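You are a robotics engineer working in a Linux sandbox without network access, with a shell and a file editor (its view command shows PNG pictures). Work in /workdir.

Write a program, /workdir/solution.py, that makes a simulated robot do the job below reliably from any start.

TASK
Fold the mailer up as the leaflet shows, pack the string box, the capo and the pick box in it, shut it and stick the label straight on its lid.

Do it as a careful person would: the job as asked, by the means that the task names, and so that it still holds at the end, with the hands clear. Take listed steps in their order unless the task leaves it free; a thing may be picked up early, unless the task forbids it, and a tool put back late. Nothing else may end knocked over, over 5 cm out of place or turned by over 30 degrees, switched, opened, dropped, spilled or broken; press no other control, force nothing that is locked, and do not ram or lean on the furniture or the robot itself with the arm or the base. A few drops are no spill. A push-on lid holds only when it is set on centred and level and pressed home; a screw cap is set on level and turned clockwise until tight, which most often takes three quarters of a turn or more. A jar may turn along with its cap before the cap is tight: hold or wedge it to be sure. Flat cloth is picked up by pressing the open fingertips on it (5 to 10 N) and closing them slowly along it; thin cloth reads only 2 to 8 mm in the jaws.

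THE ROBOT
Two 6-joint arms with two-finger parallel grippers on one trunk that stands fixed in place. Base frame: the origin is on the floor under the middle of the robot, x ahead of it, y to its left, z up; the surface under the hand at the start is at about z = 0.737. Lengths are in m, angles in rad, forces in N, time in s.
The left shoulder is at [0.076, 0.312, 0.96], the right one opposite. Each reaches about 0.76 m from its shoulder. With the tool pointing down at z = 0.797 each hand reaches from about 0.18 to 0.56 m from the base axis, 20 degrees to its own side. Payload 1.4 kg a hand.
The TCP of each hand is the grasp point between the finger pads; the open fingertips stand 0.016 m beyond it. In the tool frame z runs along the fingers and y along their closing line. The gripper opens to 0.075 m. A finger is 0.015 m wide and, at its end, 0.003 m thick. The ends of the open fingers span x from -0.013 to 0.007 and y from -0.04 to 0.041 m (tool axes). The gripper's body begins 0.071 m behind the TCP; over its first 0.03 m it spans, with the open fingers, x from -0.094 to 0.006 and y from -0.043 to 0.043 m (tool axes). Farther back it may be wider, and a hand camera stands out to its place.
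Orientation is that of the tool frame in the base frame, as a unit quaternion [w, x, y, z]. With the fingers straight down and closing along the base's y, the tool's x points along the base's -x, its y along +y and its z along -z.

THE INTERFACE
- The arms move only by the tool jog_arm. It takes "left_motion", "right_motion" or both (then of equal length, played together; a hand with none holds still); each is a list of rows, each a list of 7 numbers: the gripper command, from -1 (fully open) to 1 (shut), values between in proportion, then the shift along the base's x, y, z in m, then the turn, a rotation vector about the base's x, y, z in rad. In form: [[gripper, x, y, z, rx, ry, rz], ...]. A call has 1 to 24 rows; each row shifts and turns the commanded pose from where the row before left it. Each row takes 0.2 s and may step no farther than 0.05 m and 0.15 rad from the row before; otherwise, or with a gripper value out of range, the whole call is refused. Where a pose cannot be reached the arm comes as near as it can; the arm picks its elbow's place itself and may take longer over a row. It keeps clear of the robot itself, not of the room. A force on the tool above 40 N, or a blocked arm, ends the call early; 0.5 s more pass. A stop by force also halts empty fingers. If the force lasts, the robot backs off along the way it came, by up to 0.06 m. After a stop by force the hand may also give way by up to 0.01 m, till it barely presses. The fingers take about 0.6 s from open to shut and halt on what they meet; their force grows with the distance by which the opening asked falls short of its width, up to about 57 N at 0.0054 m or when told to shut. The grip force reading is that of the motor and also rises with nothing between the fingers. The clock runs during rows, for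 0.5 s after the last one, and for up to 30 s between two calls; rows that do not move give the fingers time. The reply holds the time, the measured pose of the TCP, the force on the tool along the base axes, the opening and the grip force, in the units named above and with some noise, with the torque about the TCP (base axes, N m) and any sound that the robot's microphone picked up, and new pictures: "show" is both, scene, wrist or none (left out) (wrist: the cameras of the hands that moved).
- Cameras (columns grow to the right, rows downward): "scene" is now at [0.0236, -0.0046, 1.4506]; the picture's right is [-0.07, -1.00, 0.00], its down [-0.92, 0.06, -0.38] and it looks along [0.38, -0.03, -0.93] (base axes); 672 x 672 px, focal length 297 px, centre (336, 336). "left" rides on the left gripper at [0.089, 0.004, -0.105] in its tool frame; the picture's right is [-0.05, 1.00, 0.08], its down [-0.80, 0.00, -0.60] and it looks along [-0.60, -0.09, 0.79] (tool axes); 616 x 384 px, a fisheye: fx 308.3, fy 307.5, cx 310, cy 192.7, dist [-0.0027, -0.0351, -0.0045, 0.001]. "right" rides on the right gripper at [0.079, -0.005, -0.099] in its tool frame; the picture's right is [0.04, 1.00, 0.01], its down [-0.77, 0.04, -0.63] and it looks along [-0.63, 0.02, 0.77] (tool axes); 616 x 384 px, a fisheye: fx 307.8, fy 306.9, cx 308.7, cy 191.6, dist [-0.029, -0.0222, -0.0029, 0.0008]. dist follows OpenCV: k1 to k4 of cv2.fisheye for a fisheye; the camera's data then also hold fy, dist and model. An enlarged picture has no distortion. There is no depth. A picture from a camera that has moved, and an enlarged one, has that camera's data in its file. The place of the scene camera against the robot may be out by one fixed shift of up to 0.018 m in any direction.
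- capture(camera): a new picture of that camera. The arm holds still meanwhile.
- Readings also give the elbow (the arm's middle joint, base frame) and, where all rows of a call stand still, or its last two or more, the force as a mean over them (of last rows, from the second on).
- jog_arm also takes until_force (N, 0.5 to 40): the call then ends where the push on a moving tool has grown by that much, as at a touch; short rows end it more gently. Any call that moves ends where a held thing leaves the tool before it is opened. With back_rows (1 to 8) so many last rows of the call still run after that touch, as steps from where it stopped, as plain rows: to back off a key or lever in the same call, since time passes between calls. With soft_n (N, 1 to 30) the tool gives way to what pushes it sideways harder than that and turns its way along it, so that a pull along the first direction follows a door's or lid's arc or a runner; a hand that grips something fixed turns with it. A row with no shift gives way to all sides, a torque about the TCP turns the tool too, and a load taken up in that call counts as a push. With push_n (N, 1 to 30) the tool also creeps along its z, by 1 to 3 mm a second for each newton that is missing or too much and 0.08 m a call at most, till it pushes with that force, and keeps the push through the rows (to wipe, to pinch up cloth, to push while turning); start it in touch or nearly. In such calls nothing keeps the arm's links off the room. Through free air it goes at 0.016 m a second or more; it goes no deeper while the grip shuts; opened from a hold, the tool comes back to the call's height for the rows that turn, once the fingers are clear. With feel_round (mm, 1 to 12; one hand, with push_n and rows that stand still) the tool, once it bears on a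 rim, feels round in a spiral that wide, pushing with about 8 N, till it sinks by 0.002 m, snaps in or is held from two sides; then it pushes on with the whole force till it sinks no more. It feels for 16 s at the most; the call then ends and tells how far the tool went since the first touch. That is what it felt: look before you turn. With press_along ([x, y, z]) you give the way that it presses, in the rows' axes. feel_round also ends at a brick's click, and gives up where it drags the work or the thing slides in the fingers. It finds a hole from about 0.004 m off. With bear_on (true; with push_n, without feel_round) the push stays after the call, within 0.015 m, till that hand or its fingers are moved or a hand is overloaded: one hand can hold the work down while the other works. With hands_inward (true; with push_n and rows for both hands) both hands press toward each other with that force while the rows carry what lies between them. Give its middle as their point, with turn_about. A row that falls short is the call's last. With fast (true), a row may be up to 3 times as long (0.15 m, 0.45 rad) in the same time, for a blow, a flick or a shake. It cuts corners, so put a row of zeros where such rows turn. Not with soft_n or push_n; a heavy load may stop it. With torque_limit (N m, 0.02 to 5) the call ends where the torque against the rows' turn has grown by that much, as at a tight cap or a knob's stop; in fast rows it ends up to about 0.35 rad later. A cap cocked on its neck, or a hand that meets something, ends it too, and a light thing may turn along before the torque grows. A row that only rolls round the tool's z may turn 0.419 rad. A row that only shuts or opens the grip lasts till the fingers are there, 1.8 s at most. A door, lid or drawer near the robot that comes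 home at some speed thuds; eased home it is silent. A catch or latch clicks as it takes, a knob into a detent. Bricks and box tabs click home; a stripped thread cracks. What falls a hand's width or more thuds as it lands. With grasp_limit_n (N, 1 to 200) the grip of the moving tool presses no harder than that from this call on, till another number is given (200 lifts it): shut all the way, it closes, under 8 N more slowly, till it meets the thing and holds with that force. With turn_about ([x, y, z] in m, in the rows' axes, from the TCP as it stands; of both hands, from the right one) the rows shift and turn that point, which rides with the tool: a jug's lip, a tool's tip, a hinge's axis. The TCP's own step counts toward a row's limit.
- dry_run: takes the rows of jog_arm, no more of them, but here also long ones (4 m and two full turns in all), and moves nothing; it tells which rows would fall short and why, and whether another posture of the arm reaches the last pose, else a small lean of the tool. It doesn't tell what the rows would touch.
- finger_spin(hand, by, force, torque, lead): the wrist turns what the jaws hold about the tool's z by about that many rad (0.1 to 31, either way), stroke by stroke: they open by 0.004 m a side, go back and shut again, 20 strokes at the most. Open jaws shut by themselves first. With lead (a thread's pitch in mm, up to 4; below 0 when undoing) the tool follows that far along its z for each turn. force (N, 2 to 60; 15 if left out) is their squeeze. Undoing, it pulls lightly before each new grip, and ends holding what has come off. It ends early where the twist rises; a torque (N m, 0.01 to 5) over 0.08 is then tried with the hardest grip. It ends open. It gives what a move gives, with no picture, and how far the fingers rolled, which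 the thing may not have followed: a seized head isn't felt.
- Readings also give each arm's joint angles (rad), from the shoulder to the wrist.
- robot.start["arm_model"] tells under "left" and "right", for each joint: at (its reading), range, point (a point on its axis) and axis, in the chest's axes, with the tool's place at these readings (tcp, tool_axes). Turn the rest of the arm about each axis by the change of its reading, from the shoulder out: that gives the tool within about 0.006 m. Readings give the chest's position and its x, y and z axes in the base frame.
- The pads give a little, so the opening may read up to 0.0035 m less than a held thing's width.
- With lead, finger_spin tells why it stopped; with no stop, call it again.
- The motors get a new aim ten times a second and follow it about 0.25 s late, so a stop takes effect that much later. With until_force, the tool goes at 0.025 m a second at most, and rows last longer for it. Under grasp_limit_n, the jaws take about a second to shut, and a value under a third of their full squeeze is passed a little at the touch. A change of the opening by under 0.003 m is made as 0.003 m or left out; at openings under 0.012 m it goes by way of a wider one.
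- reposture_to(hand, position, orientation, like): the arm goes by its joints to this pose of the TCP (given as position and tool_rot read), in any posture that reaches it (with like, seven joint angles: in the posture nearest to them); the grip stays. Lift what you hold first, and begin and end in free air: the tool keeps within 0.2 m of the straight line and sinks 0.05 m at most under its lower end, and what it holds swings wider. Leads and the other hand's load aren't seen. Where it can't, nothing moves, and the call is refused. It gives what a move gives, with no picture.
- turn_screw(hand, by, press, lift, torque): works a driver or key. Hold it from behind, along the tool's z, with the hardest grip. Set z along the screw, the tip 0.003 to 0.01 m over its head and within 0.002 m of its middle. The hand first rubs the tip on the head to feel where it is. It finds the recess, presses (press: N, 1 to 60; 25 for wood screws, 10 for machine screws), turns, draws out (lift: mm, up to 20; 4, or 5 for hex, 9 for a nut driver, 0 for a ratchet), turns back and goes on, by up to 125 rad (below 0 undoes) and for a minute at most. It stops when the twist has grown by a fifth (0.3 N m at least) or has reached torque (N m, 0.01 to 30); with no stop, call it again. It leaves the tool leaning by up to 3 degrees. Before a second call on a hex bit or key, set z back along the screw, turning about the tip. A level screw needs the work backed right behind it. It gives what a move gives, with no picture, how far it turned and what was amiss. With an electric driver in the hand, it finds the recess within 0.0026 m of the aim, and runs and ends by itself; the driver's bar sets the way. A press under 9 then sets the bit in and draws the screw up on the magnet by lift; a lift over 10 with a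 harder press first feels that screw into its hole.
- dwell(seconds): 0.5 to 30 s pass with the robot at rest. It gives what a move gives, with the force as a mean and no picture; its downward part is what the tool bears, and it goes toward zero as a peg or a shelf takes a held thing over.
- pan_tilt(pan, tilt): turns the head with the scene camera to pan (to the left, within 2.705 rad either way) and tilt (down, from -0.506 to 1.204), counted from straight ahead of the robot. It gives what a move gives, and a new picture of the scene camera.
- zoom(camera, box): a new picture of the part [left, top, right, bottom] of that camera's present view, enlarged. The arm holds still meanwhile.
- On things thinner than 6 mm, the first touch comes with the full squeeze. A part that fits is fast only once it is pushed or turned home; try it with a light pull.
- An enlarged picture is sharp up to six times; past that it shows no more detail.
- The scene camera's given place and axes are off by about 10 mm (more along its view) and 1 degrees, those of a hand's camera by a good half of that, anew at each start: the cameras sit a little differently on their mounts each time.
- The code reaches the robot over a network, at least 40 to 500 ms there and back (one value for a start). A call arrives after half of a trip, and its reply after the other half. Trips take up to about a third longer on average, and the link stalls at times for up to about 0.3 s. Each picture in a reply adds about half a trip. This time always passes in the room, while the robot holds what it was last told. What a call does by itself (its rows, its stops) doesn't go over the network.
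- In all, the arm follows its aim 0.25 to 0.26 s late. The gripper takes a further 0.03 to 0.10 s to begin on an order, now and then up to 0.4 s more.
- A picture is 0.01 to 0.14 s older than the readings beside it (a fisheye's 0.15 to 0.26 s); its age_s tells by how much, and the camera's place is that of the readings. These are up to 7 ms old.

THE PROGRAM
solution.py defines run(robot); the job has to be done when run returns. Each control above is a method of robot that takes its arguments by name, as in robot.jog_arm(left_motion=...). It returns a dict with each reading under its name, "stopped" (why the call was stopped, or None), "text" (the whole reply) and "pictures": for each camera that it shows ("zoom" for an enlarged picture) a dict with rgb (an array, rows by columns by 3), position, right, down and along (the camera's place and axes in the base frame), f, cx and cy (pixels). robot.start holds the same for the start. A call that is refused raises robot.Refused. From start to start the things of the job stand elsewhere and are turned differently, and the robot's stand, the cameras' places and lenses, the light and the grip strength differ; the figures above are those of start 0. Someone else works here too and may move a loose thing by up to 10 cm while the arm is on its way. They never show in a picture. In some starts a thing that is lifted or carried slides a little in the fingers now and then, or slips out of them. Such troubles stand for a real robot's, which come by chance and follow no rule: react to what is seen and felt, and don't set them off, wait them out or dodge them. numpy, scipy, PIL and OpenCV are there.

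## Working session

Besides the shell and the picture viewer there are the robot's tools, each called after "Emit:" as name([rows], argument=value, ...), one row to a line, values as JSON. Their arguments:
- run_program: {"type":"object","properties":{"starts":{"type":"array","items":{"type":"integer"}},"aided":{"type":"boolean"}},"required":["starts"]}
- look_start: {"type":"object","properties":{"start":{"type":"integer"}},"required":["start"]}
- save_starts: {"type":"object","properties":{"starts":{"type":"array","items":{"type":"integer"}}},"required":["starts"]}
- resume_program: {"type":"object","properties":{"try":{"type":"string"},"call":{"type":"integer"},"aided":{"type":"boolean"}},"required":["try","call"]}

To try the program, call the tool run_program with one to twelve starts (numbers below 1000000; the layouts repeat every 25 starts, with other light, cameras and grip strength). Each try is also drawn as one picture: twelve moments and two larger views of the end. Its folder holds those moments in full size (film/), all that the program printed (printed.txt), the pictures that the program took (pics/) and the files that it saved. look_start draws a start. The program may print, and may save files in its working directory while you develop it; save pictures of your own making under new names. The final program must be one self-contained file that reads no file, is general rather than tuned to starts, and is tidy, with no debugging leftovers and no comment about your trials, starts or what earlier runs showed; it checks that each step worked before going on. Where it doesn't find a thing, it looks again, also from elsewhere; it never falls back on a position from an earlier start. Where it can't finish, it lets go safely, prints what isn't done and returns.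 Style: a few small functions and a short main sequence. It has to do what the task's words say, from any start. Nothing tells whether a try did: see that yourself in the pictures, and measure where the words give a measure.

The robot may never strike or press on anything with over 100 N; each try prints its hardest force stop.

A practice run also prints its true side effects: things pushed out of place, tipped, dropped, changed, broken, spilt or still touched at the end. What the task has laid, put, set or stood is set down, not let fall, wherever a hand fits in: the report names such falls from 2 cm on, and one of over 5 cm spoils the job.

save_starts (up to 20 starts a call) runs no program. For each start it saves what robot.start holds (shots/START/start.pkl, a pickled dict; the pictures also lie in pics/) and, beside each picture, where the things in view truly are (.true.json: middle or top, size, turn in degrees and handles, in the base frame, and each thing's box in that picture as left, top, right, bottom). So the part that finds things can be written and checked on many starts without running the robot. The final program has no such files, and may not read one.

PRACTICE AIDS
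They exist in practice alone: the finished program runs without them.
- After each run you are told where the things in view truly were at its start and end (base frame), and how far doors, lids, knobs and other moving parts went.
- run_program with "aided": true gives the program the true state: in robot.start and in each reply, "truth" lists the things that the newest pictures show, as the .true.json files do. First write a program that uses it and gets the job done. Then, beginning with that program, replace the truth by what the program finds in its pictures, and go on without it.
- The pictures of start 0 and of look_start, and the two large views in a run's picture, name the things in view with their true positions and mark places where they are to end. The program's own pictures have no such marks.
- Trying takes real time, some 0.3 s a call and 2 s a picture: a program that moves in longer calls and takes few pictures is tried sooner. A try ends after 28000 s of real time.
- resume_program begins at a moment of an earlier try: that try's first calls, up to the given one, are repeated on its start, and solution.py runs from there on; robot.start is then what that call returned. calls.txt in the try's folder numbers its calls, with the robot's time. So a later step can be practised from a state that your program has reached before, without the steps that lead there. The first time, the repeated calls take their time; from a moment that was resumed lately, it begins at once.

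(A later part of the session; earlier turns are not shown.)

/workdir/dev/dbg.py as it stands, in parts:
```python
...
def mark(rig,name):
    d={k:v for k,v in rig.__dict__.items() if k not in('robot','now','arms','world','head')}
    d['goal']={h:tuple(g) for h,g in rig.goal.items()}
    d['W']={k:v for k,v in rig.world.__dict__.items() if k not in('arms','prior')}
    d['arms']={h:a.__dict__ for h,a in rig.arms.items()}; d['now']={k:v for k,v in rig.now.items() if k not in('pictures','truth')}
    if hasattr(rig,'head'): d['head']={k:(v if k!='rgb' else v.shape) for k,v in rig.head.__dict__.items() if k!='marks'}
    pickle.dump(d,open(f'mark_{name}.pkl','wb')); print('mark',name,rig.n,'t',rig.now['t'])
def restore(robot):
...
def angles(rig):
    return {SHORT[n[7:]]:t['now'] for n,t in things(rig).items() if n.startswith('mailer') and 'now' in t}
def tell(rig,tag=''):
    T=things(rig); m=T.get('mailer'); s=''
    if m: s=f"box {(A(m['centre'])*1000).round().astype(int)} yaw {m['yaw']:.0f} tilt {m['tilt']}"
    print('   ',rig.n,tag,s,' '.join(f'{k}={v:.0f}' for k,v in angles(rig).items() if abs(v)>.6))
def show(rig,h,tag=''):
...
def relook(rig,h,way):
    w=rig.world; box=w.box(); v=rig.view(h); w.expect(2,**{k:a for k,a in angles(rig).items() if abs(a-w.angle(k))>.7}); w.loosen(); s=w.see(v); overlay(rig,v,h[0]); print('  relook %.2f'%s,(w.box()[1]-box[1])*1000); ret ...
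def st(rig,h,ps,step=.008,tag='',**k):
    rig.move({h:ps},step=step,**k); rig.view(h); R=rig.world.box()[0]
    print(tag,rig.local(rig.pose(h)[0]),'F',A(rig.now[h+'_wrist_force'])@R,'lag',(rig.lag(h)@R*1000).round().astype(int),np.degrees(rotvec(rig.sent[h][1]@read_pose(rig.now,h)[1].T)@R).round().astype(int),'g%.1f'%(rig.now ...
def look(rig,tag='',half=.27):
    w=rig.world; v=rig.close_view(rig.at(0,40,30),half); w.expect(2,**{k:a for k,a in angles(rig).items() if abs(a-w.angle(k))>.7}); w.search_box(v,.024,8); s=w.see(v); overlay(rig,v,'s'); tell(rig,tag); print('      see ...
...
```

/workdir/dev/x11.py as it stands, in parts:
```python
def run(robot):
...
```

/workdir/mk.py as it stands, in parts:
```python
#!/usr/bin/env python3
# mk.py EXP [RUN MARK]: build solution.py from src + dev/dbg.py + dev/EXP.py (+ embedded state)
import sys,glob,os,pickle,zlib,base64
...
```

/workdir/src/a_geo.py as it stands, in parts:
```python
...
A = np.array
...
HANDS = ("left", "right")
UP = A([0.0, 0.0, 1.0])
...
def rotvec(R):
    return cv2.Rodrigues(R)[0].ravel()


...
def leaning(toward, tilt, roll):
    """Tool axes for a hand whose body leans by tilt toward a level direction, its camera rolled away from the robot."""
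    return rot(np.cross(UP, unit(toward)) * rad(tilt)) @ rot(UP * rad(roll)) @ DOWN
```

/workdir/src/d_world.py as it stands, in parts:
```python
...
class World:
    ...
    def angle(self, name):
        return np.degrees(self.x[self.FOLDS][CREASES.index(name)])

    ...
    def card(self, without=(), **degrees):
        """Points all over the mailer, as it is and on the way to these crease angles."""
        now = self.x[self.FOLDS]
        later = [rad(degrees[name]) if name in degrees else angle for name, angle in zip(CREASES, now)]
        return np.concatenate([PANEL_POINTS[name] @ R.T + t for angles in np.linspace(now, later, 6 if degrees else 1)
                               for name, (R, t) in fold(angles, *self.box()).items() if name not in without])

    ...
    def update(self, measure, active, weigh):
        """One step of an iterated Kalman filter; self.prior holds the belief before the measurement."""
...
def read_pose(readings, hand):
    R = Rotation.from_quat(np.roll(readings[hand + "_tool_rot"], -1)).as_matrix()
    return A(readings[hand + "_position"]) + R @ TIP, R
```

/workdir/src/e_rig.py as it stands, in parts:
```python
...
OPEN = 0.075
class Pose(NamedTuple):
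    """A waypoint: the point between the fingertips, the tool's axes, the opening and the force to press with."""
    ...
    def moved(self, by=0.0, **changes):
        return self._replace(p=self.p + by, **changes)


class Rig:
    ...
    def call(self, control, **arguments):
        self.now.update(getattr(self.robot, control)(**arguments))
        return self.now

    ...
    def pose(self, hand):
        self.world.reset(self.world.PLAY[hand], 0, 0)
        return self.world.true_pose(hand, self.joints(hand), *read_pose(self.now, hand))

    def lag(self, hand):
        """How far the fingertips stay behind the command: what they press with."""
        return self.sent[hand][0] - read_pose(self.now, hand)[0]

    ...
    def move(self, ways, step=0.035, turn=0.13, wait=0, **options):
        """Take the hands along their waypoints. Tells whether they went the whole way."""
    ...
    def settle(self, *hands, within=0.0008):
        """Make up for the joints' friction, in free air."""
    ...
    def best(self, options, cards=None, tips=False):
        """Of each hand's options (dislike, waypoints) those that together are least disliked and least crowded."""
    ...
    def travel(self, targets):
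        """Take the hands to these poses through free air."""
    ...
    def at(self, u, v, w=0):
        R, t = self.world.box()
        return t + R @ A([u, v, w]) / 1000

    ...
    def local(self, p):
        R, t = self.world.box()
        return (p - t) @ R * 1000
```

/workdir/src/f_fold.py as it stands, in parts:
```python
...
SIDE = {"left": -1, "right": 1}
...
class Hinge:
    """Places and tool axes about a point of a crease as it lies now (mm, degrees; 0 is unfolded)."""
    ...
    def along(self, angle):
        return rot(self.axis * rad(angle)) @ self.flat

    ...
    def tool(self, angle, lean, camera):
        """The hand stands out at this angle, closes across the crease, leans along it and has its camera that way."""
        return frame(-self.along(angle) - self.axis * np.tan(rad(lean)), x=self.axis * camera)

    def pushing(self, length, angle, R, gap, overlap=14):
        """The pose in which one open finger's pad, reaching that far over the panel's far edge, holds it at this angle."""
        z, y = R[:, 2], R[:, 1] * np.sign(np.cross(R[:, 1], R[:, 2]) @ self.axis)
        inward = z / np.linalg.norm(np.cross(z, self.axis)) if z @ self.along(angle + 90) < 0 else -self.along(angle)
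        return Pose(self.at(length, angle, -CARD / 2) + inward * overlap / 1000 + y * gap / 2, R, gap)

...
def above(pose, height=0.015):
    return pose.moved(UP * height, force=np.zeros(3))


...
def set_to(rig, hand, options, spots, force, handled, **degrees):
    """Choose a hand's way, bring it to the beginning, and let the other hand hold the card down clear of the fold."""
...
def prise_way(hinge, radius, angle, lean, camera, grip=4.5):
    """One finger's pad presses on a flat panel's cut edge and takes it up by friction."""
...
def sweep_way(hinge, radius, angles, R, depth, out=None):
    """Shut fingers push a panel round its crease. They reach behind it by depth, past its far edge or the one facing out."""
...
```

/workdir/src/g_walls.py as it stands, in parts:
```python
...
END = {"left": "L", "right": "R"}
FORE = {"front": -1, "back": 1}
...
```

Emit:
resume_program(try="041_start13", call=56, aided=true)

```text
start 13: the program ran to its end; ended at 205 s after 78 calls; force stops 0; side effects: none; picture: runs/042_start13/film.png
truly, at the start (base frame, m): mailer middle [0.399, 0.083, 0.751], turned -89.0 degrees; string box middle [0.335, 0.376, 0.764], turned -79.0 degrees; mailer inside top [0.403, 0.083, 0.753], turned -89.0 degrees; capo middle [0.419, 0.398, 0.765], turned -76.0 degrees; pick box middle [0.491, 0.401, 0.765], turned -145.0 degrees; label middle [0.572, -0.274, 0.825], turned -74.0 degrees; mailer right front ear middle [0.313, -0.04, 0.751], turned to -0.0 degrees (shut 90.0, open 0.0); mailer left inner wall middle [0.397, 0.27, 0.751], turned to 0.0 degrees (shut 90.0, open 0.0); mailer left wall top middle [0.398, 0.24, 0.751], turned to 0.0 degrees (shut 90.0, open 0.0); mailer front wall middle [0.31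, 0.082, 0.751], turned to 0.0 degrees (shut 90.0, open 0.0); mailer left front ear middle [0.31, 0.204, 0.751], turned to -0.0 degrees (shut 90.0, open 0.0); mailer left outer wall middle [0.398, 0.209, 0.751], turned to 0.0 degrees (shut 90.0, open 0.0); spares tray middle [0.419, 0.398, 0.755], turned -76.0 degrees; mailer right outer wall middle [0.4, -0.043, 0.751], turned to 0.0 degrees (shut 90.0, open 0.0); mailer right wall top middle [0.401, -0.074, 0.751], turned to 0.0 degrees (shut 90.0, open 0.0); mailer right inner wall middle [0.401, -0.104, 0.751], turned to 0.0 degrees (shut 90.0, open 0.0)
truly, at the end (base frame, m): mailer middle [0.429, 0.036, 0.751], turned -90.0 degrees; string box middle [0.335, 0.376, 0.764], turned -79.0 degrees; mailer inside top [0.433, 0.036, 0.753], turned -90.0 degrees; capo middle [0.419, 0.398, 0.765], turned -76.0 degrees; pick box middle [0.491, 0.401, 0.765], turned -145.0 degrees; label middle [0.572, -0.274, 0.825], turned -74.0 degrees; mailer front wall middle [0.354, 0.036, 0.775], turned to 59.7 degrees (shut 90.0, open 0.0); mailer back wall middle [0.496, 0.035, 0.778], turned to 77.4 degrees (shut 90.0, open 0.0); mailer left front ear middle [0.358, 0.158, 0.776], turned to 9.3 degrees (shut 90.0, open 0.0); mailer right outer wall middle [0.428, -0.09, 0.751], turned to 0.2 degrees (shut 90.0, open 0.0); mailer left outer wall middle [0.429, 0.162, 0.751], turned to 0.0 degrees (shut 90.0, open 0.0); mailer lid middle [0.514, 0.035, 0.864], turned to 1.1 degrees (shut 90.0, open 0.0); mailer right front ear middle [0.354, -0.086, 0.774], turned to 0.0 degrees (shut 90.0, open 0.0); mailer right back ear middle [0.496, -0.087, 0.777], turned to -0.7 degrees (shut 90.0, open 0.0); mailer left wall top middle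 [0.429, 0.192, 0.751], turned to 1.1 degrees (shut 90.0, open 0.0); mailer left lid wing middle [0.514, 0.143, 0.865], turned to 2.9 degrees (shut 90.0, open 0.0)
truly, parts that move: mailer right front ear turns from 90 (shut) to 0 (open) degrees: -0 at the start, -0 to -0 on the way, 0 at the end; mailer left inner wall turns from 90 (shut) to 0 (open) degrees: 0 at the start, 0 to 0 on the way, -0 at the end; mailer left wall top turns from 90 (shut) to 0 (open) degrees: 0 at the start, 0 to 1.3 on the way, 1.1 at the end; mailer front wall turns from 90 (shut) to 0 (open) degrees: 0 at the start, 0 to 104.5 on the way, 59.7 at the end; mailer left front ear turns from 90 (shut) to 0 (open) degrees: -0 at the start, -1.2 to 55.9 on the way, 9.3 at the end; mailer left outer wall turns from 90 (shut) to 0 (open) degrees: 0 at the start, -1.6 to 0 on the way, 0 at the end; mailer right outer wall turns from 90 (shut) to 0 (open) degrees: 0 at the start, 0 to 0.4 on the way, 0.2 at the end; mailer right wall top turns from 90 (shut) to 0 (open) degrees: 0 at the start, 0 to 0 on the way, 0 at the end
k=128 topL=1 fearL=9
 [-94 -25  78] e [-2 -5 -7] F [-0.6  2.7  2.5] lag [-1 -9 -8] g0.0    99  box [426  36 751] yaw -89 tilt 0 wingL=5 front=16 lid=11 back=136 fearL=9 bearL=-3 topL=1
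 [-96 -29  73] e [ 0 -1 -2] F [ 0.7 -0.1  2.8] lag [-1 -9 -9] g0.0    102  box [426  36 751] yaw -89 tilt 0 wingL=6 front=16 lid=12 back=138 fearL=9 topL=1 bearL=-7
    105  box [426  36 751] yaw -89 tilt 0 front=16 wingL=3 back=78 bearL=4 fearL=9 topL=1 lid=1
      seen 0.80 [422.8  31.1 751.2] -89.9
mark up 105 t 167.9
  plan cost 5.2 room 19 1.1s l d2.4 [ -62 -102   57] tilt 40@-141 cam@165 | r d1.7 [ 0  0 23] tilt 30@-30 cam@-94
mark pre2 108 t 178.9
 [ -61 -101   14] e [-1 11 -1] F [ -7.4 -12.1  21.7] lag [-1 11 -2] g40.0    111  box [426  36 751] yaw -89 tilt 0 fearL=9 back=78 front=16 lid=1 bearR=-1 topL=1 bearL=4
 [-59 -81  21] e [-3 -4  3] F [-1.7 -4.6  1.4] lag [ 7 30 24] g40.3    113  box [428  35 751] yaw -89 tilt 0 fearL=9 front=31 back=78 topL=1 lid=1 bearR=-1 bearL=4
 [-63 -72  34] e [ 1 -4  0] F [ 1.6 -2.9 -3.2] lag [ 7 29 23] g40.3    115  box [429  36 751] yaw -90 tilt 0 fearL=9 back=77 front=46 topL=1 lid=1 bearR=-1 bearL=4
 [-63 -67  41] e [1 1 0] F [-0.2 -3.3 -1.9] lag [ 6 33 20] g40.3    117  box [429  36 751] yaw -90 tilt 0 fearL=9 front=56 back=77 topL=1 lid=1 bearR=-1 bearL=4
 [-64 -53  46] e [ 2  1 -2] F [ 0.9 -4.2 -2.5] lag [ 5 34 15] g40.3    119  box [429  36 751] yaw -90 tilt 0 fearL=9 front=72 back=77 topL=1 lid=1 bearR=-1 bearL=4
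 [-63 -40  46] e [-7 -1 -3] F [ 0.6 -4.1 -0.8] lag [-5 31  7] g40.3    121  box [429  36 751] yaw -90 tilt 0 front=87 fearL=9 back=77 topL=1 bearL=4 lid=1 bearR=-1 wingL=3
 [-69 -34  40] e [-1  4  0] F [ 0.9 -5.9  1.7] lag [-6 33  2] g40.3    123  box [429  36 751] yaw -90 tilt 0 fearL=9 front=94 back=77 topL=1 bearL=4 lid=1 bearR=-1 wingL=3
 [-71 -30  35] e [ 1 10  0] F [ 1.9 -4.5  1.1] lag [-7 37 -2] g40.3    125  box [429  36 751] yaw -90 tilt 0 fearL=9 front=100 back=77 topL=1 bearL=4 lid=1 bearR=-1 wingL=3
 [-73 -30  26] e [ 3 19  2] F [ 0.6 -6.4  3.5] lag [-6 47 -4] g40.6    127  box [429  36 751] yaw -90 tilt 0 fearL=9 front=102 back=77 topL=1 bearL=4 lid=1 bearR=-1 wingL=3
 [-73 -28  25] e [ 3 17  3] F [ 0.4 -6.5  3. ] lag [-5 60 -2] g40.6    130  box [429  36 751] yaw -90 tilt 0 fearL=8 front=104 back=77 topL=1 bearL=4 lid=1 bearR=-1 wingL=3
    134  box [429  36 751] yaw -90 tilt 0 front=60 back=77 fearL=9 lid=1 bearR=-1 topL=1 wingL=3 bearL=4
      seen 0.80 [424.5  31.1 751.2] -91.2
mark walls 134 t 204.6
```

```bash
cd /workdir && sed -n 3,24p runs/042*/printed.txt | cut -c1-170; python3 - <<'E'
import glob,subprocess,os
f=sorted(glob.glob('runs/042*/pics/*.png'))
subprocess.run(['python3','m.py','last','500','3']+[os.path.basename(x)[:3] for x in [f[-11],f[-6],f[-2],f[-12],f[-1]]]+['film/11*'])
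E
ls runs/042*/film
```

```text
off [-136.4   88.2   51.4] F [-0.1 -0.9  0.1] lag [ 0 -1 -2] [0 0 0] g69.8    65  box [427  36 751] yaw -89 tilt 0 bearL=18 front=16
pinch [-109.7   87.    26.3] F [ 0.1 -1.6  1.2] lag [ 1  0 -4] [0 0 0] g2.2    67  box [427  36 751] yaw -89 tilt 0 bearL=55 front=16
lift [-110.5   55.5   38.5] F [-2.6 -2.5  3.9] lag [ 2  4 -4] [1 1 0] g2.2    69  box [427  36 751] yaw -89 tilt 0 bearL=55 back=51 front=16 fearL=9
out [-128.3   57.5   72.8] F [-0.6  1.7  0.3] lag [ 0  0 -3] [0 0 0] g0.0    72  box [427  36 751] yaw -89 tilt 0 back=21 bearL=29 front=16
flat [-137.5   68.3    5.3] F [ 0.6 -0.3  2.1] lag [-2 -2 -8] [-1  1  0] g0.0    74  box [427  36 751] yaw -89 tilt 0 bearL=-1 back=19 front=16
    76  box [427  36 751] yaw -89 tilt 0 bearL=9 back=18 front=16
      seen 0.68 [422.5  31.6 751.2] -90.0
mark back 76 t 130.1
  plan cost 22.6 room 4 0.6s l d3.1 [-160  195   42] tilt 54@-161 cam@-78 | r d3.1 [  0 -25  23] tilt 55@-90 cam@-0
  why l 0 cost 3.3 d3.1 slack 184@4/4 table 7@2/2 robot 19@0/28 card 39@2/26 | [-99  80 120] tilt 72@-174 cam@-85 > [-154   80  120] tilt 72@-174 cam@-85
  why r 0 cost 18.8 d3.1 slack 715@0/4 table 5@1/2 robot 4@1/39 card -3@1/21 | [  0 -25   3] tilt 55@-90 cam@-0 > [  0 -25   3] tilt 55@-90 cam@-0
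mark pre 78 t 138.9
 [-114  194    4] e [1 1 1] F [-0.3  3.  -0.9] lag [1 1 1] g0.0    81  box [427  36 751] yaw -89 tilt 0 front=16 bearL=9 back=18 fearL=9
 [-113  186   34] e [1 2 7] F [ 0.3 -0.   0.1] lag [1 3 8] g0.0    83  box [427  36 751] yaw -89 tilt 0 wingL=2 front=16 bearL=9 back=25 fearL=9
 [-109  170   70] e [ 0 -3  7] F [-0.6  3.2 -2.5] lag [ 1  0 14] g0.0    85  box [427  36 751] yaw -89 tilt 0 wingL=7 front=16 bearL=9 back=36 lid=3 fearL=9
 [-109  143   95] e [3 1 4] F [-1.3  3.9 -1.1] lag [ 4  1 17] g0.0    87  box [427  36 751] yaw -89 tilt 0 wingL=12 front=16 bearL=9 back=50 lid=6 fearL=9
 [-108  118  111] e [ 6 -4  3] F [-2.6  4.6 -1.4] lag [ 9 -2 19] g0.0    89  box [427  36 751] yaw -89 tilt 0 wingL=15 front=16 bearL=9 back=62 lid=6 fearL=9
 [-96  81 130] e [ -3  -2 -10] F [ 1.3  0.2 -0.9] lag [ 5 -3  8] g0.0    91  box [427  35 751] yaw -89 tilt 0 wingL=9 front=16 back=81 bearL=9 lid=7 fearL=9
 [-94  49 126] e [ -2  -1 -10] F [-2.5  4.  -0.8] lag [ 4 -4  0] g0.0    93  box [427  35 751] yaw -89 tilt 0 wingL=5 front=16 back=96 bearL=9 lid=7 fearL=9
 [-94  20 112] e [-2 -2 -4] F [-0.5  2.2  0.4] lag [ 2 -6 -2] g0.0    95  box [427  35 752] yaw -89 tilt 0 wingL=5 front=16 back=110 bearL=8 lid=8 outerL=-2 topL=1 fearL=
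 [-94 -12  93] e [-2  3  0] F [ 0.7  1.6 -0.4] lag [ 0 -3 -1] g0.0    97  box [426  36 751] yaw -89 tilt 0 wingL=5 front=16 lid=8 back=128 topL=1 fearL=9
 [-94 -25  78] e [-2 -5 -7] F [-0.6  2.7  2.5] lag [-1 -9 -8] g0.0    99  box [426  36 751] yaw -89 tilt 0 wingL=5 front=16 lid=11 back=136 fearL=9 bearL=-3 topL=1
runs/042_start13 6 (1500, 811)
00_59s.png
01_73s.png
02_80s.png
03_93s.png
04_107s.png
05_114s.png
06_128s.png
07_137s.png
08_154s.png
09_175s.png
10_186s.png
11_205s.png
```

View /tmp/a.png

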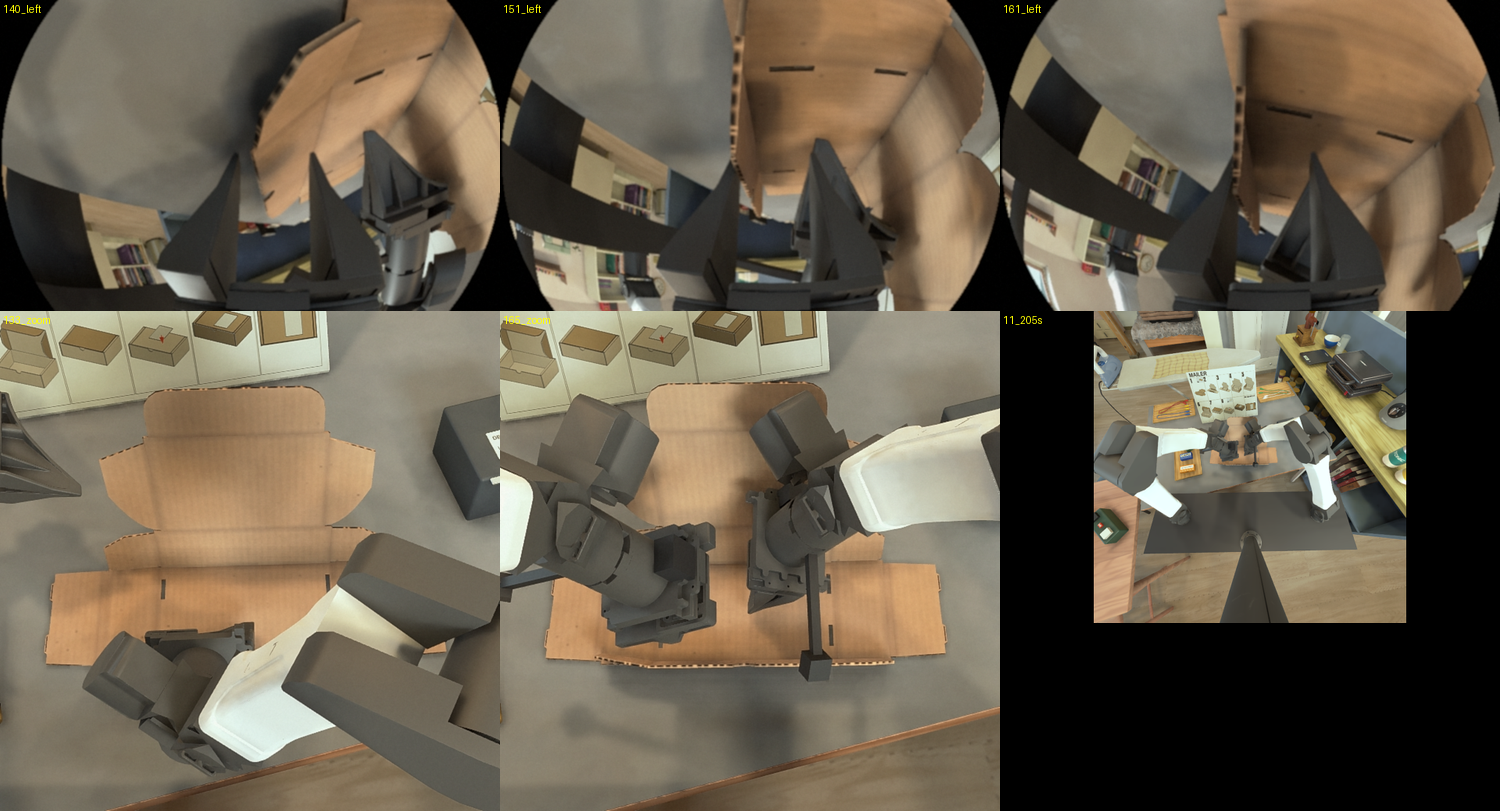

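```bash
cd /workdir && cat > src/h_sides.py <<'E'
# ---------------------------------------------------------------- ears and side walls

def ear_fold_options(rig, hand, wall, peak):
    """Ways to push an ear of a standing wall round with the shut fingers."""
    s, f = SIDE[hand], FORE[wall]
    name = wall[0] + "ear" + END[hand]
    ear, upward = Hinge(rig, name, 86 * f), Hinge(rig, wall, 0).along(rig.world.angle(wall))
    for tilt, toward, roll in product((10, 25, 40), (-0.5, 0, 0.5), range(-120, 121, 30)):
        R = leaning(rig.way(s, toward), tilt, roll)
        way = sweep_way(ear, 43, np.linspace(rig.world.angle(name) - 16, peak, 9), R, 21, upward)
        yield (tilt / 40) ** 2, [way[0].moved(-0.04 * R[:, 2])] + way + [way[-2].moved(-0.045 * R[:, 2])]
E
cat > dev/x12.py <<'E'
def run(robot):
    rig=restore(robot); w=rig.world; L,R=HANDS
    for wall in('front','back'):
        ear=wall[0]+'earL'; opts=list(ear_fold_options(rig,L,wall,135))
        if wall=='front': way=set_to(rig,L,opts,[(abs(u-40)/30,u,0) for u in(40,60,80)],12,[ear])
        else: way=rig.best({L:opts},{L:w.card([ear])})[L]; rig.travel({L:way[0]})
        st(rig,L,way[1:2],.015); st(rig,L,way[2:6],.015); st(rig,L,way[6:-1],.015,wait=10); st(rig,L,way[-1:],.02); look(rig)
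    mark(rig,'ears')
    top=Hinge(rig,'topL',0); out=Hinge(rig,'outerL',0)
    way=prise_way(out,114.6,20,0,-1,4)
    rig.travel({L:way[0]}); way=relook(rig,L,way); top=Hinge(rig,'topL',0); rig.move({L:way[:2]}); rig.settle(L,within=.0012); st(rig,L,way[2:6],.004); mark(rig,'grip')
    for p in way[6:]: st(rig,L,[p],.008)
    out=Hinge(rig,'outerL',0); top.point=out.at(55,10)
    for a in(45,60,75): st(rig,L,prise_way(top,59.6,a,0,-1,3.5)[-1:],.008,a)
    st(rig,L,[rig.goal[L].moved(rig.way(-1,0,1)*.03,force=np.zeros(3))],.02); mark(rig,'prised')
E
./mo x12 042 walls
```

```text
resume 042_start13 call 134
  plan cost 0.3 room 19 0.2s l d0.1 [-137 -132   30] tilt 10@-153 cam@-29 | r d0.2 [40  0 23] tilt 15@-59 cam@-90
  plan cost 1.1 room 18 0.1s l d1.0 [-152  100   46] tilt 40@-153 cam@-36
mock calls 43 t 41.099999999999994
```

Emit:
resume_program(try="042_start13", call=134, aided=true)

```text
start 13: the program ran to its end; ended at 261 s after 44 calls; force stops 0; side effects: pa mailer is still touched; picture: runs/043_start13/film.png
truly, at the start (base frame, m): mailer middle [0.399, 0.083, 0.751], turned -89.0 degrees; string box middle [0.335, 0.376, 0.764], turned -79.0 degrees; mailer inside top [0.403, 0.083, 0.753], turned -89.0 degrees; capo middle [0.419, 0.398, 0.765], turned -76.0 degrees; pick box middle [0.491, 0.401, 0.765], turned -145.0 degrees; label middle [0.572, -0.274, 0.825], turned -74.0 degrees; mailer right front ear middle [0.313, -0.04, 0.751], turned to -0.0 degrees (shut 90.0, open 0.0); mailer left inner wall middle [0.397, 0.27, 0.751], turned to 0.0 degrees (shut 90.0, open 0.0); mailer left wall top middle [0.398, 0.24, 0.751], turned to 0.0 degrees (shut 90.0, open 0.0); mailer front wall middle [0.31, 0.082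, 0.751], turned to 0.0 degrees (shut 90.0, open 0.0); mailer left front ear middle [0.31, 0.204, 0.751], turned to -0.0 degrees (shut 90.0, open 0.0); mailer left outer wall middle [0.398, 0.209, 0.751], turned to 0.0 degrees (shut 90.0, open 0.0); spares tray middle [0.419, 0.398, 0.755], turned -76.0 degrees; mailer right outer wall middle [0.4, -0.043, 0.751], turned to 0.0 degrees (shut 90.0, open 0.0); mailer right wall top middle [0.401, -0.074, 0.751], turned to 0.0 degrees (shut 90.0, open 0.0); mailer right inner wall middle [0.401, -0.104, 0.751], turned to 0.0 degrees (shut 90.0, open 0.0)
truly, at the end (base frame, m): mailer middle [0.429, 0.035, 0.751], turned -90.0 degrees; string box middle [0.335, 0.376, 0.764], turned -79.0 degrees; mailer inside top [0.433, 0.035, 0.753], turned -90.0 degrees; capo middle [0.419, 0.398, 0.765], turned -76.0 degrees; pick box middle [0.491, 0.401, 0.765], turned -145.0 degrees; label middle [0.572, -0.274, 0.825], turned -74.0 degrees; mailer front wall middle [0.352, 0.036, 0.774], turned to 55.5 degrees (shut 90.0, open 0.0); mailer right outer wall middle [0.428, -0.091, 0.751], turned to 0.1 degrees (shut 90.0, open 0.0); mailer back wall middle [0.499, 0.035, 0.777], turned to 72.2 degrees (shut 90.0, open 0.0); mailer left inner wall middle [0.429, 0.221, 0.761], turned to -0.5 degrees (shut 90.0, open 0.0); mailer left wall top middle [0.429, 0.192, 0.752], turned to 16.8 degrees (shut 90.0, open 0.0); mailer left front ear middle [0.374, 0.139, 0.787], turned to 72.2 degrees (shut 90.0, open 0.0); mailer left back ear middle [0.474, 0.139, 0.784], turned to 71.6 degrees (shut 90.0, open 0.0); mailer right front ear middle [0.352, -0.086, 0.773], turned to 0.0 degrees (shut 90.0, open 0.0); mailer left outer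 wall middle [0.429, 0.161, 0.751], turned to 0.0 degrees (shut 90.0, open 0.0); mailer right back ear middle [0.498, -0.087, 0.776], turned to -0.7 degrees (shut 90.0, open 0.0)
truly, parts that move: mailer right front ear turns from 90 (shut) to 0 (open) degrees: -0 at the start, -0 to -0 on the way, 0 at the end; mailer left inner wall turns from 90 (shut) to 0 (open) degrees: 0 at the start, -0.5 to 14.4 on the way, -0.5 at the end; mailer left wall top turns from 90 (shut) to 0 (open) degrees: 0 at the start, 0 to 42.7 on the way, 16.8 at the end; mailer front wall turns from 90 (shut) to 0 (open) degrees: 0 at the start, 0 to 104.5 on the way, 55.5 at the end; mailer left front ear turns from 90 (shut) to 0 (open) degrees: -0 at the start, -0 to 130.6 on the way, 72.2 at the end; mailer left outer wall turns from 90 (shut) to 0 (open) degrees: 0 at the start, -1.6 to 13 on the way, 0 at the end; mailer right outer wall turns from 90 (shut) to 0 (open) degrees: 0 at the start, 0 to 0.4 on the way, 0.1 at the end; mailer right wall top turns from 90 (shut) to 0 (open) degrees: 0 at the start, 0 to 0 on the way, 0 at the end
 -1] [0 0 0] g0.0    149  box [429  36 751] yaw -90 tilt 0 bearL=4 front=56 back=77 wingL=3 bearR=-1 topL=1
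 [-124.7   36.2   29.9] F [-1.1  0.9 -0.6] lag [ 3 -3  3] [-1  0 -1] g0.0    151  box [429  36 751] yaw -90 tilt 0 bearL=56 topL=1 front=56 back=77 fearL=72 wingL=3
 [-67.9  33.3  32.1] F [-1.1  0.4  0.3] lag [2 2 1] [0 0 0] g0.0    153  box [429  36 751] yaw -90 tilt 0 bearL=130 front=56 fearL=72 back=72 topL=1 wingL=3 bearR=-1
 [-104.2   15.6   67.4] F [-0.1  1.2 -0.6] lag [-1 -1  2] [0 0 0] g0.0    155  box [429  36 751] yaw -90 tilt 0 bearL=72 fearL=72 front=56 back=72 wingL=3 topL=1 bearR=-1
    156  box [429  36 751] yaw -90 tilt 0 bearL=72 fearL=72 front=56 back=72 wingL=3 topL=1 bearR=-1
      seen 0.84 [424.3  31.2 751.2] -91.2
mark ears 156 t 237.5
  relook 0.77 [ 0.9 -1.1  0. ]
 [-184.4   -0.5    4.5] F [-3.9 -0.1 -1.5] lag [21  1  6] [ 1 -4  0] g50.9    162  box [429  36 751] yaw -90 tilt 0 topL=1 outerL=1 front=56 back=72 bearL=72 fearL=72 bearR=-1
mark grip 162 t 247.7
 [-184.1   -1.    11.1] F [-4.   1.1 -0.7] lag [21  1  6] [ 0 -4  0] g50.9    164  box [429  36 751] yaw -90 tilt 0 innerL=1 topL=2 outerL=3 front=56 back=72 bearL=72 fearL=72 bearR=-1
 [-183.1   -0.8   19.1] F [-3.6  0.4 -0.4] lag [21  1  6] [ 0 -4  0] g50.9    166  box [429  36 751] yaw -90 tilt 0 innerL=3 topL=4 outerL=6 front=56 back=72 bearL=72 fearL=72 bearR=-1
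 [-181.6   -0.9   26.6] F [-3.5  0.   0.2] lag [22  1  7] [ 0 -4  0] g50.9    168  box [429  36 751] yaw -90 tilt 0 innerL=5 topL=6 outerL=7 front=56 back=72 bearL=72 fearL=72 bearR=-1
 [-178.4   -0.8   36.4] F [-3.5  0.7  0.7] lag [21  0  6] [ 0 -4  0] g50.9    170  box [429  36 751] yaw -90 tilt 0 innerL=8 topL=9 outerL=10 front=56 back=72 bearL=72 fearL=72 bearR=-1
45 [-173.4   -1.    45.7] F [-4.6 -0.2  0.4] lag [22 -1  4] [ 0 -4  0] g50.9    172  box [429  36 751] yaw -90 tilt 0 innerL=11 topL=12 outerL=12 front=56 back=72 bearL=72 fearL=72 bearR=-1
60 [-167.6   -0.7   53.2] F [-5.1  1.5  0.8] lag [25 -2  4] [-1 -5  0] g50.9    174  box [429  36 751] yaw -90 tilt 0 innerL=14 topL=17 outerL=13 front=56 back=72 bearL=72 fearL=72 bearR=-1
75 [-152.    -2.    58.7] F [-3.2 -2.9  1.3] lag [19 -1  2] [ 0 -4  0] g50.6    176  box [429  36 751] yaw -90 tilt 0 innerL=14 topL=43 outerL=9 bearL=72 fearL=72 front=56 back=72 bearR=-1
 [-161.7   -2.6   83.4] F [ 0.  -2.1  0.1] lag [0 1 5] [0 0 0] g50.6    178  box [429  35 751] yaw -90 tilt 0 front=56 back=72 topL=17 fearL=72 bearL=72 bearR=-1
mark prised 178 t 260.1
```

```bash
cd /workdir && python3 - <<'E'
s=open('dev/dbg.py').read()
s=s.replace('''    print('   ',rig.n,tag,s,' '.join(f'{k}={v:.0f}' for k,v in angles(rig).items() if abs(v)>.6))''','''    if s==LAST.get('box'): s=''
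    else: LAST['box']=s
    a={k:v for k,v in sorted(angles(rig).items()) if abs(v-LAST.get(k,0))>1.5}; LAST.update(a)
    print(' ',rig.n,tag,s,' '.join(f'{k}={v:.0f}' for k,v in a.items()))''').replace("def tell(","LAST={}\ndef tell(")
s=s.replace("print(tag,rig.local(rig.pose(h)[0]),'F',A(rig.now[h+'_wrist_force'])@R,'lag',(rig.lag(h)@R*1000).round().astype(int),np.degrees(rotvec(rig.sent[h][1]@read_pose(rig.now,h)[1].T)@R).round().astype(int),","print(tag,rig.local(rig.pose(h)[0]).round().astype(int),'F',(A(rig.now[h+'_wrist_force'])@R).round().astype(int),'lag',(rig.lag(h)@R*1000).round().astype(int),")
open('dev/dbg.py','w').write(s)
E
cat > dev/x13.py <<'E'
def run(robot):
    rig=restore(robot); w=rig.world; L,R=HANDS
    top=Hinge(rig,'topL',0); out=Hinge(rig,'outerL',0); top.point=out.at(55,7)
    st(rig,L,[prise_way(top,59.6,a,0,-1,3.5)[-1] for a in(5,20,35,50,65,80)],.008)
    st(rig,L,[prise_way(top,59.6,a,0,-1,2.5)[-1] for a in(95,)],.008); rig.trim[L]*=0
    T_=top.tool(78,0,-1)
    st(rig,L,[top.pushing(75,80,T_,.05,0),top.pushing(75,40,T_,.02,0),top.pushing(66,15,T_,0,0)],.02,'off')
    for a in(45,75,100,120,140,155,168):
        top.point=out.at(55,np.interp(a,(90,150),(7,0))); st(rig,L,[top.pushing(59.6,a,T_,0,16).moved(force=1.5*top.along(a+90))],.012,a)
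    rig.call('dwell',seconds=4); st(rig,L,[top.pushing(59.6,a,T_,0,16) for a in(150,120,90,60)],.02,'off'); mark(rig,'crease')
    T_=top.tool(55,0,-1)
    st(rig,L,[out.pushing(85,0,T_,OPEN,0).moved(UP*.04),out.pushing(70,0,T_,OPEN,0).moved(UP*.002)],.02,'down')
    for a in(0,8,20,40,60,80,92): st(rig,L,[out.pushing(58,a,T_,OPEN,np.interp(a,(0,20),(0,14))).moved(force=2*out.along(a+90)-2*out.along(a)*(a<30))],.008,a)
    mark(rig,'raised')
E
./mo x13 043 grip
```

```text
resume 043_start13 call 162
mock calls 39 t 24.3
```

Emit:
resume_program(try="043_start13", call=162, aided=true)

```text
start 13: the program ran to its end; ended at 289 s after 39 calls; force stops 0; side effects: pa mailer is still touched; picture: runs/044_start13/film.png
truly, at the start (base frame, m): mailer middle [0.399, 0.083, 0.751], turned -89.0 degrees; string box middle [0.335, 0.376, 0.764], turned -79.0 degrees; mailer inside top [0.403, 0.083, 0.753], turned -89.0 degrees; capo middle [0.419, 0.398, 0.765], turned -76.0 degrees; pick box middle [0.491, 0.401, 0.765], turned -145.0 degrees; label middle [0.572, -0.274, 0.825], turned -74.0 degrees; mailer right front ear middle [0.313, -0.04, 0.751], turned to -0.0 degrees (shut 90.0, open 0.0); mailer left inner wall middle [0.397, 0.27, 0.751], turned to 0.0 degrees (shut 90.0, open 0.0); mailer left wall top middle [0.398, 0.24, 0.751], turned to 0.0 degrees (shut 90.0, open 0.0); mailer front wall middle [0.31, 0.082, 0.751], turned to 0.0 degrees (shut 90.0, open 0.0); mailer left front ear middle [0.31, 0.204, 0.751], turned to -0.0 degrees (shut 90.0, open 0.0); mailer left outer wall middle [0.398, 0.209, 0.751], turned to 0.0 degrees (shut 90.0, open 0.0); spares tray middle [0.419, 0.398, 0.755], turned -76.0 degrees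; mailer right outer wall middle [0.4, -0.043, 0.751], turned to 0.0 degrees (shut 90.0, open 0.0); mailer right wall top middle [0.401, -0.074, 0.751], turned to 0.0 degrees (shut 90.0, open 0.0); mailer right inner wall middle [0.401, -0.104, 0.751], turned to 0.0 degrees (shut 90.0, open 0.0)
truly, at the end (base frame, m): mailer middle [0.429, 0.035, 0.751], turned -90.0 degrees; string box middle [0.335, 0.376, 0.764], turned -79.0 degrees; mailer inside top [0.433, 0.035, 0.753], turned -90.0 degrees; capo middle [0.419, 0.398, 0.765], turned -76.0 degrees; pick box middle [0.491, 0.401, 0.765], turned -145.0 degrees; label middle [0.572, -0.274, 0.825], turned -74.0 degrees; mailer left back ear middle [0.476, 0.139, 0.785], turned to 71.6 degrees (shut 90.0, open 0.0); mailer left front ear middle [0.374, 0.139, 0.787], turned to 72.2 degrees (shut 90.0, open 0.0); mailer front wall middle [0.352, 0.036, 0.774], turned to 55.5 degrees (shut 90.0, open 0.0); mailer right outer wall middle [0.428, -0.091, 0.751], turned to 0.1 degrees (shut 90.0, open 0.0); mailer back wall middle [0.5, 0.035, 0.777], turned to 69.0 degrees (shut 90.0, open 0.0); mailer left inner wall middle [0.429, 0.189, 0.785], turned to 1.0 degrees (shut 90.0, open 0.0); mailer left outer wall middle [0.429, 0.161, 0.751], turned to 0.5 degrees (shut 90.0, open 0.0); mailer right front ear middle [0.352, -0.087, 0.773], turned to 0.0 degrees (shut 90.0, open 0.0); mailer right back ear middle [0.5, -0.087, 0.775], turned to -0.7 degrees (shut 90.0, open 0.0); mailer left wall top middle [0.429, 0.189, 0.755], turned to 88.3 degrees (shut 90.0, open 0.0)
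truly, parts that move: mailer right front ear turns from 90 (shut) to 0 (open) degrees: -0 at the start, -0 to -0 on the way, 0 at the end; mailer left inner wall turns from 90 (shut) to 0 (open) degrees: 0 at the start, 0 to 14.6 on the way, 1 at the end; mailer left wall top turns from 90 (shut) to 0 (open) degrees: 0 at the start, 0 to 151.7 on the way, 88.3 at the end; mailer front wall turns from 90 (shut) to 0 (open) degrees: 0 at the start, 0 to 61.9 on the way, 55.5 at the end; mailer left front ear turns from 90 (shut) to 0 (open) degrees: -0 at the start, -0 to 130.6 on the way, 72.2 at the end; mailer left outer wall turns from 90 (shut) to 0 (open) degrees: 0 at the start, 0 to 6.9 on the way, 0.5 at the end; mailer right outer wall turns from 90 (shut) to 0 (open) degrees: 0 at the start, 0 to 0.2 on the way, 0.1 at the end; mailer right wall top turns from 90 (shut) to 0 (open) degrees: 0 at the start, 0 to 0 on the way, 0 at the end
 [-147   -1   59] F [-2  1  1] lag [17 -2 -1] g50.6  164  box [429  36 751] yaw -90 tilt 0 back=72 bearL=72 fearL=72 front=56 innerL=15 outerL=6 topL=52
 [-131   -2   62] F [-2  2  0] lag [12 -2 -2] g50.6  166   innerL=13 topL=69 wingL=3
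off [-217    0   24] F [1 0 0] lag [0 0 0] g0.0  168   innerL=-0 outerL=-0 topL=33
45 [-196   -2   35] F [-2  0  2] lag [9 4 3] g0.0  170   innerL=3 topL=42
75 [-169   -3   50] F [-3 -1  2] lag [10  3  2] g0.0  172   innerL=10 topL=67
100 [-149   -1   51] F [-1  0 -1] lag [9 2 0] g0.0  174  box [429  35 751] yaw -90 tilt 0 outerL=7 topL=81
120 [-135   -1   44] F [-1 -1  1] lag [ 8  1 -2] g0.0  176   outerL=5 topL=103
140 [-124   -1   33] F [-1  2  2] lag [ 7  0 -4] g0.0  178   bearL=76 fearL=77 outerL=1 topL=124
155 [-117   -1   24] F [-1 -1  2] lag [ 5  0 -7] g0.0  180   bearL=86 fearL=87 topL=139
168 [-113   -1   17] F [-2 -2  3] lag [ 2 -1 -9] g0.0  182   back=69 bearL=95 fearL=95 topL=151
off [-181   -1   36] F [-1  0  1] lag [0 2 1] g0.0  185   bearL=72 fearL=72 innerL=2 topL=88
mark crease 185 t 274.3
down [-139    2   26] F [-1  0  0] lag [ 1 -2 -2] g74.9  187   
0 [-122    3   29] F [-2  1  1] lag [ 8 -1  3] g74.9  189   topL=90
8 [-121    3   28] F [-4  3  0] lag [11 -2  7] g74.9  191   
20 [-118    2   29] F [-4 -1  2] lag [16 -2  9] g74.9  193   topL=107
40 [-110    1   45] F [ 0  0 -1] lag [13  0 10] g74.9  195   outerL=3 topL=116
60 [-91   0  60] F [-1  1  0] lag [9 0 8] g74.9  197   bearL=77 fearL=78 innerL=4 outerL=5 topL=126
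80 [-74  -1  67] F [ 0 -1  0] lag [6 0 4] g74.9  199   bearL=82 fearL=82 topL=132
92 [-62  -1  67] F [-1 -1  0] lag [3 0 3] g74.9  201   bearL=72 fearL=72 innerL=1 outerL=0 topL=88
mark raised 201 t 288.1
```

```bash
cd /workdir && cat > dev/x14.py <<'E'
def run(robot):
    rig=restore(robot); w=rig.world; L,R=HANDS
    top=Hinge(rig,'topL',0); out=Hinge(rig,'outerL',0)
    T_=top.tool(88,0,-1)
    st(rig,L,[Pose(top.at(85,100),T_,.05),Pose(top.at(75,88),T_,.05),Pose(top.at(25,88),T_,.03)],.02,'over')
    st(rig,L,[Pose(top.at(25,88),T_)],wait=3,tag='pinch')
    def held(a,d,gap=0,r=25): top.point=out.at(55,a); return Pose(top.at(r,d),top.tool(d,0,-1),gap)
    for a,d in((20,98),(40,106),(55,110)): st(rig,L,[held(a,d).moved(force=2*out.along(a+90))],.01,a)
    rig.move({L:[held(55,110)]},wait=6); st(rig,L,[held(30,110),held(28,108,.04)],.01,'open',wait=2)
    T_=top.tool(55,0,-1)
    st(rig,L,[held(28,100,OPEN,75),out.pushing(75,20,T_,OPEN,0),out.pushing(56,15,T_,OPEN,10)],.02,'under'); mark(rig,'under')
    for a in(35,55,72,84,92): st(rig,L,[out.pushing(56,a,T_,OPEN,16).moved(force=3*out.along(a+90))],.008,a)
    mark(rig,'raised')
    for d,g,o in((55,.05,16),(70,.048,18),(82,.048,22),(90,.048,30),(90,.04,38),(90,.03,40),(90,.02,40),(90,.012,40),(90,.0,40)): st(rig,L,[out.pushing(56,90,top.tool(d,0,-1),max(g,.0094),o).moved(gap=g,force=2*out.along(180))],.008,(d,g),wait=1); print(rig.now.get('sound',''),end='')
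    st(rig,L,[rig.goal[L].moved(gap=.03)],wait=3); st(rig,L,[above(rig.goal[L],.07)],.02); look(rig); mark(rig,'rolled')
E
./mo x14 044 crease
```

```text
resume 044_start13 call 185
mock calls 48 t 29.6
```

Emit:
resume_program(try="044_start13", call=185, aided=true)

```text
start 13: the program ran to its end; ended at 319 s after 48 calls; force stops 0; side effects: pa mailer is still touched; pa mailer left side is still touched; pa mailer left roll is still touched; pa mailer left inner is still touched; pa mailer flap is still touched; picture: runs/045_start13/film.png
truly, at the start (base frame, m): mailer middle [0.399, 0.083, 0.751], turned -89.0 degrees; string box middle [0.335, 0.376, 0.764], turned -79.0 degrees; mailer inside top [0.403, 0.083, 0.753], turned -89.0 degrees; capo middle [0.419, 0.398, 0.765], turned -76.0 degrees; pick box middle [0.491, 0.401, 0.765], turned -145.0 degrees; label middle [0.572, -0.274, 0.825], turned -74.0 degrees; mailer right front ear middle [0.313, -0.04, 0.751], turned to -0.0 degrees (shut 90.0, open 0.0); mailer left inner wall middle [0.397, 0.27, 0.751], turned to 0.0 degrees (shut 90.0, open 0.0); mailer left wall top middle [0.398, 0.24, 0.751], turned to 0.0 degrees (shut 90.0, open 0.0); mailer front wall middle [0.31, 0.082, 0.751], turned to 0.0 degrees (shut 90.0, open 0.0); mailer left front ear middle [0.31, 0.204, 0.751], turned to -0.0 degrees (shut 90.0, open 0.0); mailer left outer wall middle [0.398, 0.209, 0.751], turned to 0.0 degrees (shut 90.0, open 0.0); spares tray middle [0.419, 0.398, 0.755], turned -76.0 degrees; mailer right outer wall middle [0.4, -0.043, 0.751], turned to 0.0 degrees (shut 90.0, open 0.0); mailer right wall top middle [0.401, -0.074, 0.751], turned to 0.0 degrees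 (shut 90.0, open 0.0); mailer right inner wall middle [0.401, -0.104, 0.751], turned to 0.0 degrees (shut 90.0, open 0.0)
truly, at the end (base frame, m): mailer middle [0.432, 0.033, 0.763], turned -91.0 degrees; string box middle [0.335, 0.376, 0.764], turned -79.0 degrees; mailer inside top [0.436, 0.032, 0.764], turned -91.0 degrees; capo middle [0.419, 0.398, 0.765], turned -76.0 degrees; pick box middle [0.491, 0.401, 0.765], turned -145.0 degrees; label middle [0.572, -0.274, 0.825], turned -74.0 degrees; mailer left inner wall middle [0.433, 0.106, 0.828], turned to 118.2 degrees (shut 90.0, open 0.0); mailer left wall top middle [0.433, 0.131, 0.83], turned to -18.3 degrees (shut 90.0, open 0.0); mailer left outer wall middle [0.433, 0.13, 0.799], turned to 85.3 degrees (shut 90.0, open 0.0); mailer left back ear middle [0.476, 0.124, 0.804], turned to 87.9 degrees (shut 90.0, open 0.0); mailer left front ear middle [0.379, 0.108, 0.802], turned to 127.8 degrees (shut 90.0, open 0.0); mailer front wall middle [0.358, 0.032, 0.787], turned to 63.8 degrees (shut 90.0, open 0.0); mailer back wall middle [0.501, 0.029, 0.789], turned to 72.6 degrees (shut 90.0, open 0.0); mailer right outer wall middle [0.43, -0.093, 0.752], turned to 2.2 degrees (shut 90.0, open 0.0); mailer right front ear middle [0.357, -0.09, 0.775], turned to 0.2 degrees (shut 90.0, open 0.0); mailer right back ear middle [0.499, -0.092, 0.777], turned to -0.6 degrees (shut 90.0, open 0.0)
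truly, parts that move: mailer right front ear turns from 90 (shut) to 0 (open) degrees: -0 at the start, -0 to 0.2 on the way, 0.2 at the end; mailer left inner wall turns from 90 (shut) to 0 (open) degrees: 0 at the start, -2.4 to 121.2 on the way, 118.2 at the end; mailer left wall top turns from 90 (shut) to 0 (open) degrees: 0 at the start, -22.9 to 151.7 on the way, -18.3 at the end; mailer front wall turns from 90 (shut) to 0 (open) degrees: 0 at the start, 0 to 69.6 on the way, 63.8 at the end; mailer left front ear turns from 90 (shut) to 0 (open) degrees: -0 at the start, -0 to 139.8 on the way, 127.8 at the end; mailer left outer wall turns from 90 (shut) to 0 (open) degrees: 0 at the start, 0 to 93.6 on the way, 85.3 at the end; mailer right outer wall turns from 90 (shut) to 0 (open) degrees: 0 at the start, 0 to 2.2 on the way, 2.2 at the end; mailer right wall top turns from 90 (shut) to 0 (open) degrees: 0 at the start, 0 to 0 on the way, 0 at the end
over [-155    1   27] F [ 0 -1  0] lag [ 0 -1  0] g29.8  187  box [429  35 751] yaw -90 tilt 0 back=69 bearL=72 fearL=72 front=56 topL=88
pinch [-155    1   27] F [0 0 0] lag [ 1 -1  0] g2.2  189   topL=87
20 [-146    0   46] F [ 0  0 -2] lag [3 1 4] g2.2  191  box [429  36 751] yaw -90 tilt 0 outerL=20 topL=77
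40 [-134   -1   59] F [-1 -2 -2] lag [7 3 5] g2.2  193  box [428  36 751] yaw -90 tilt 0 outerL=38 topL=69
55 [-123   -1   68] F [-3  0 -1] lag [10  2  4] g2.2  195   innerL=-2 outerL=52 topL=60
open [-139    0   48] F [0 0 0] lag [0 0 3] g40.0  198  box [428  37 751] yaw -90 tilt 0 innerL=-0 outerL=24 topL=82
under [-115    0   30] F [0 0 1] lag [-1  0 -2] g74.9  200   
mark under 200 t 291.9
35 [-99   0  45] F [-1  1  0] lag [5 2 8] g74.9  202   outerL=41
55 [-89  -1  53] F [-3  0 -1] lag [10  2 12] g74.9  204  box [428  36 751] yaw -90 tilt 0 bearL=73 fearL=76 outerL=55
72 [-82  -1  57] F [-4  2  0] lag [14  1 12] g74.9  206   bearL=79 fearL=86 outerL=66 topL=79
84 [-76  -1  59] F [-3  2  0] lag [16  1 11] g74.9  208   bearL=85 fearL=94 outerL=76 topL=74
92 [-72  -1  59] F [-5  1  1] lag [16  0  9] g74.9  210   bearL=94 fearL=99 outerL=82 topL=70
mark raised 210 t 299.4
(55, 0.05) [-87  -1  50] F [-4 -2  0] lag [15  1 10] g54.1  212  box [429  29 751] yaw -90 tilt 0 bearL=77 fearL=88 front=59 innerL=106 outerL=62 topL=-4
(70, 0.048) [-77   0  48] F [-2 -1  0] lag [9 1 3] g52.2  214   bearL=83 fearL=103 innerL=116 outerL=75 topL=-16
(82, 0.048) [-68   0  45] F [-2 -1  1] lag [ 3  1 -4] g52.5  216   bearL=98 fearL=125 front=64 innerL=114 outerL=86
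(90, 0.048) [-63   0  42] F [-2 -2  3] lag [ -1   1 -13] g52.8  218   back=72 bearL=111 fearL=140 front=70 innerL=112 outerL=93 topL=-13
(90, 0.04) [-64   1  42] F [-1  0 10] lag [ -4   1 -21] g52.2  220   innerL=118 topL=-20
(90, 0.03) [-66   1  42] F [1 0 8] lag [ -7   0 -23] g51.8  222   bearL=109 innerL=120 topL=-23
(90, 0.02) [-67   1  43] F [-1  1  7] lag [-11   0 -24] g51.8  224   bearL=107 fearL=137
(90, 0.012) [-68   1  42] F [0 0 9] lag [-15   0 -24] g51.8  226   bearL=106 front=67 outerL=91
(90, 0.0) [-68   1  42] F [ 0 -2  8] lag [-15   0 -24] g51.8  228   
 [-68   1  43] F [ 0 -1  8] lag [-15   0 -24] g51.8  230   
 [-73   4  63] F [ 1 -2 -8] lag [-22  -5  25] g51.5  232  box [431  33 762] yaw -91 tilt 5 bearL=88 fearL=128 front=64 innerL=118 outerL=86 outerR=2 topL=-19
  233  box [432  33 763] yaw -91 tilt 5 
      seen 0.65 [437.7  25.4 751.2] -96.1
mark rolled 233 t 317.9
```

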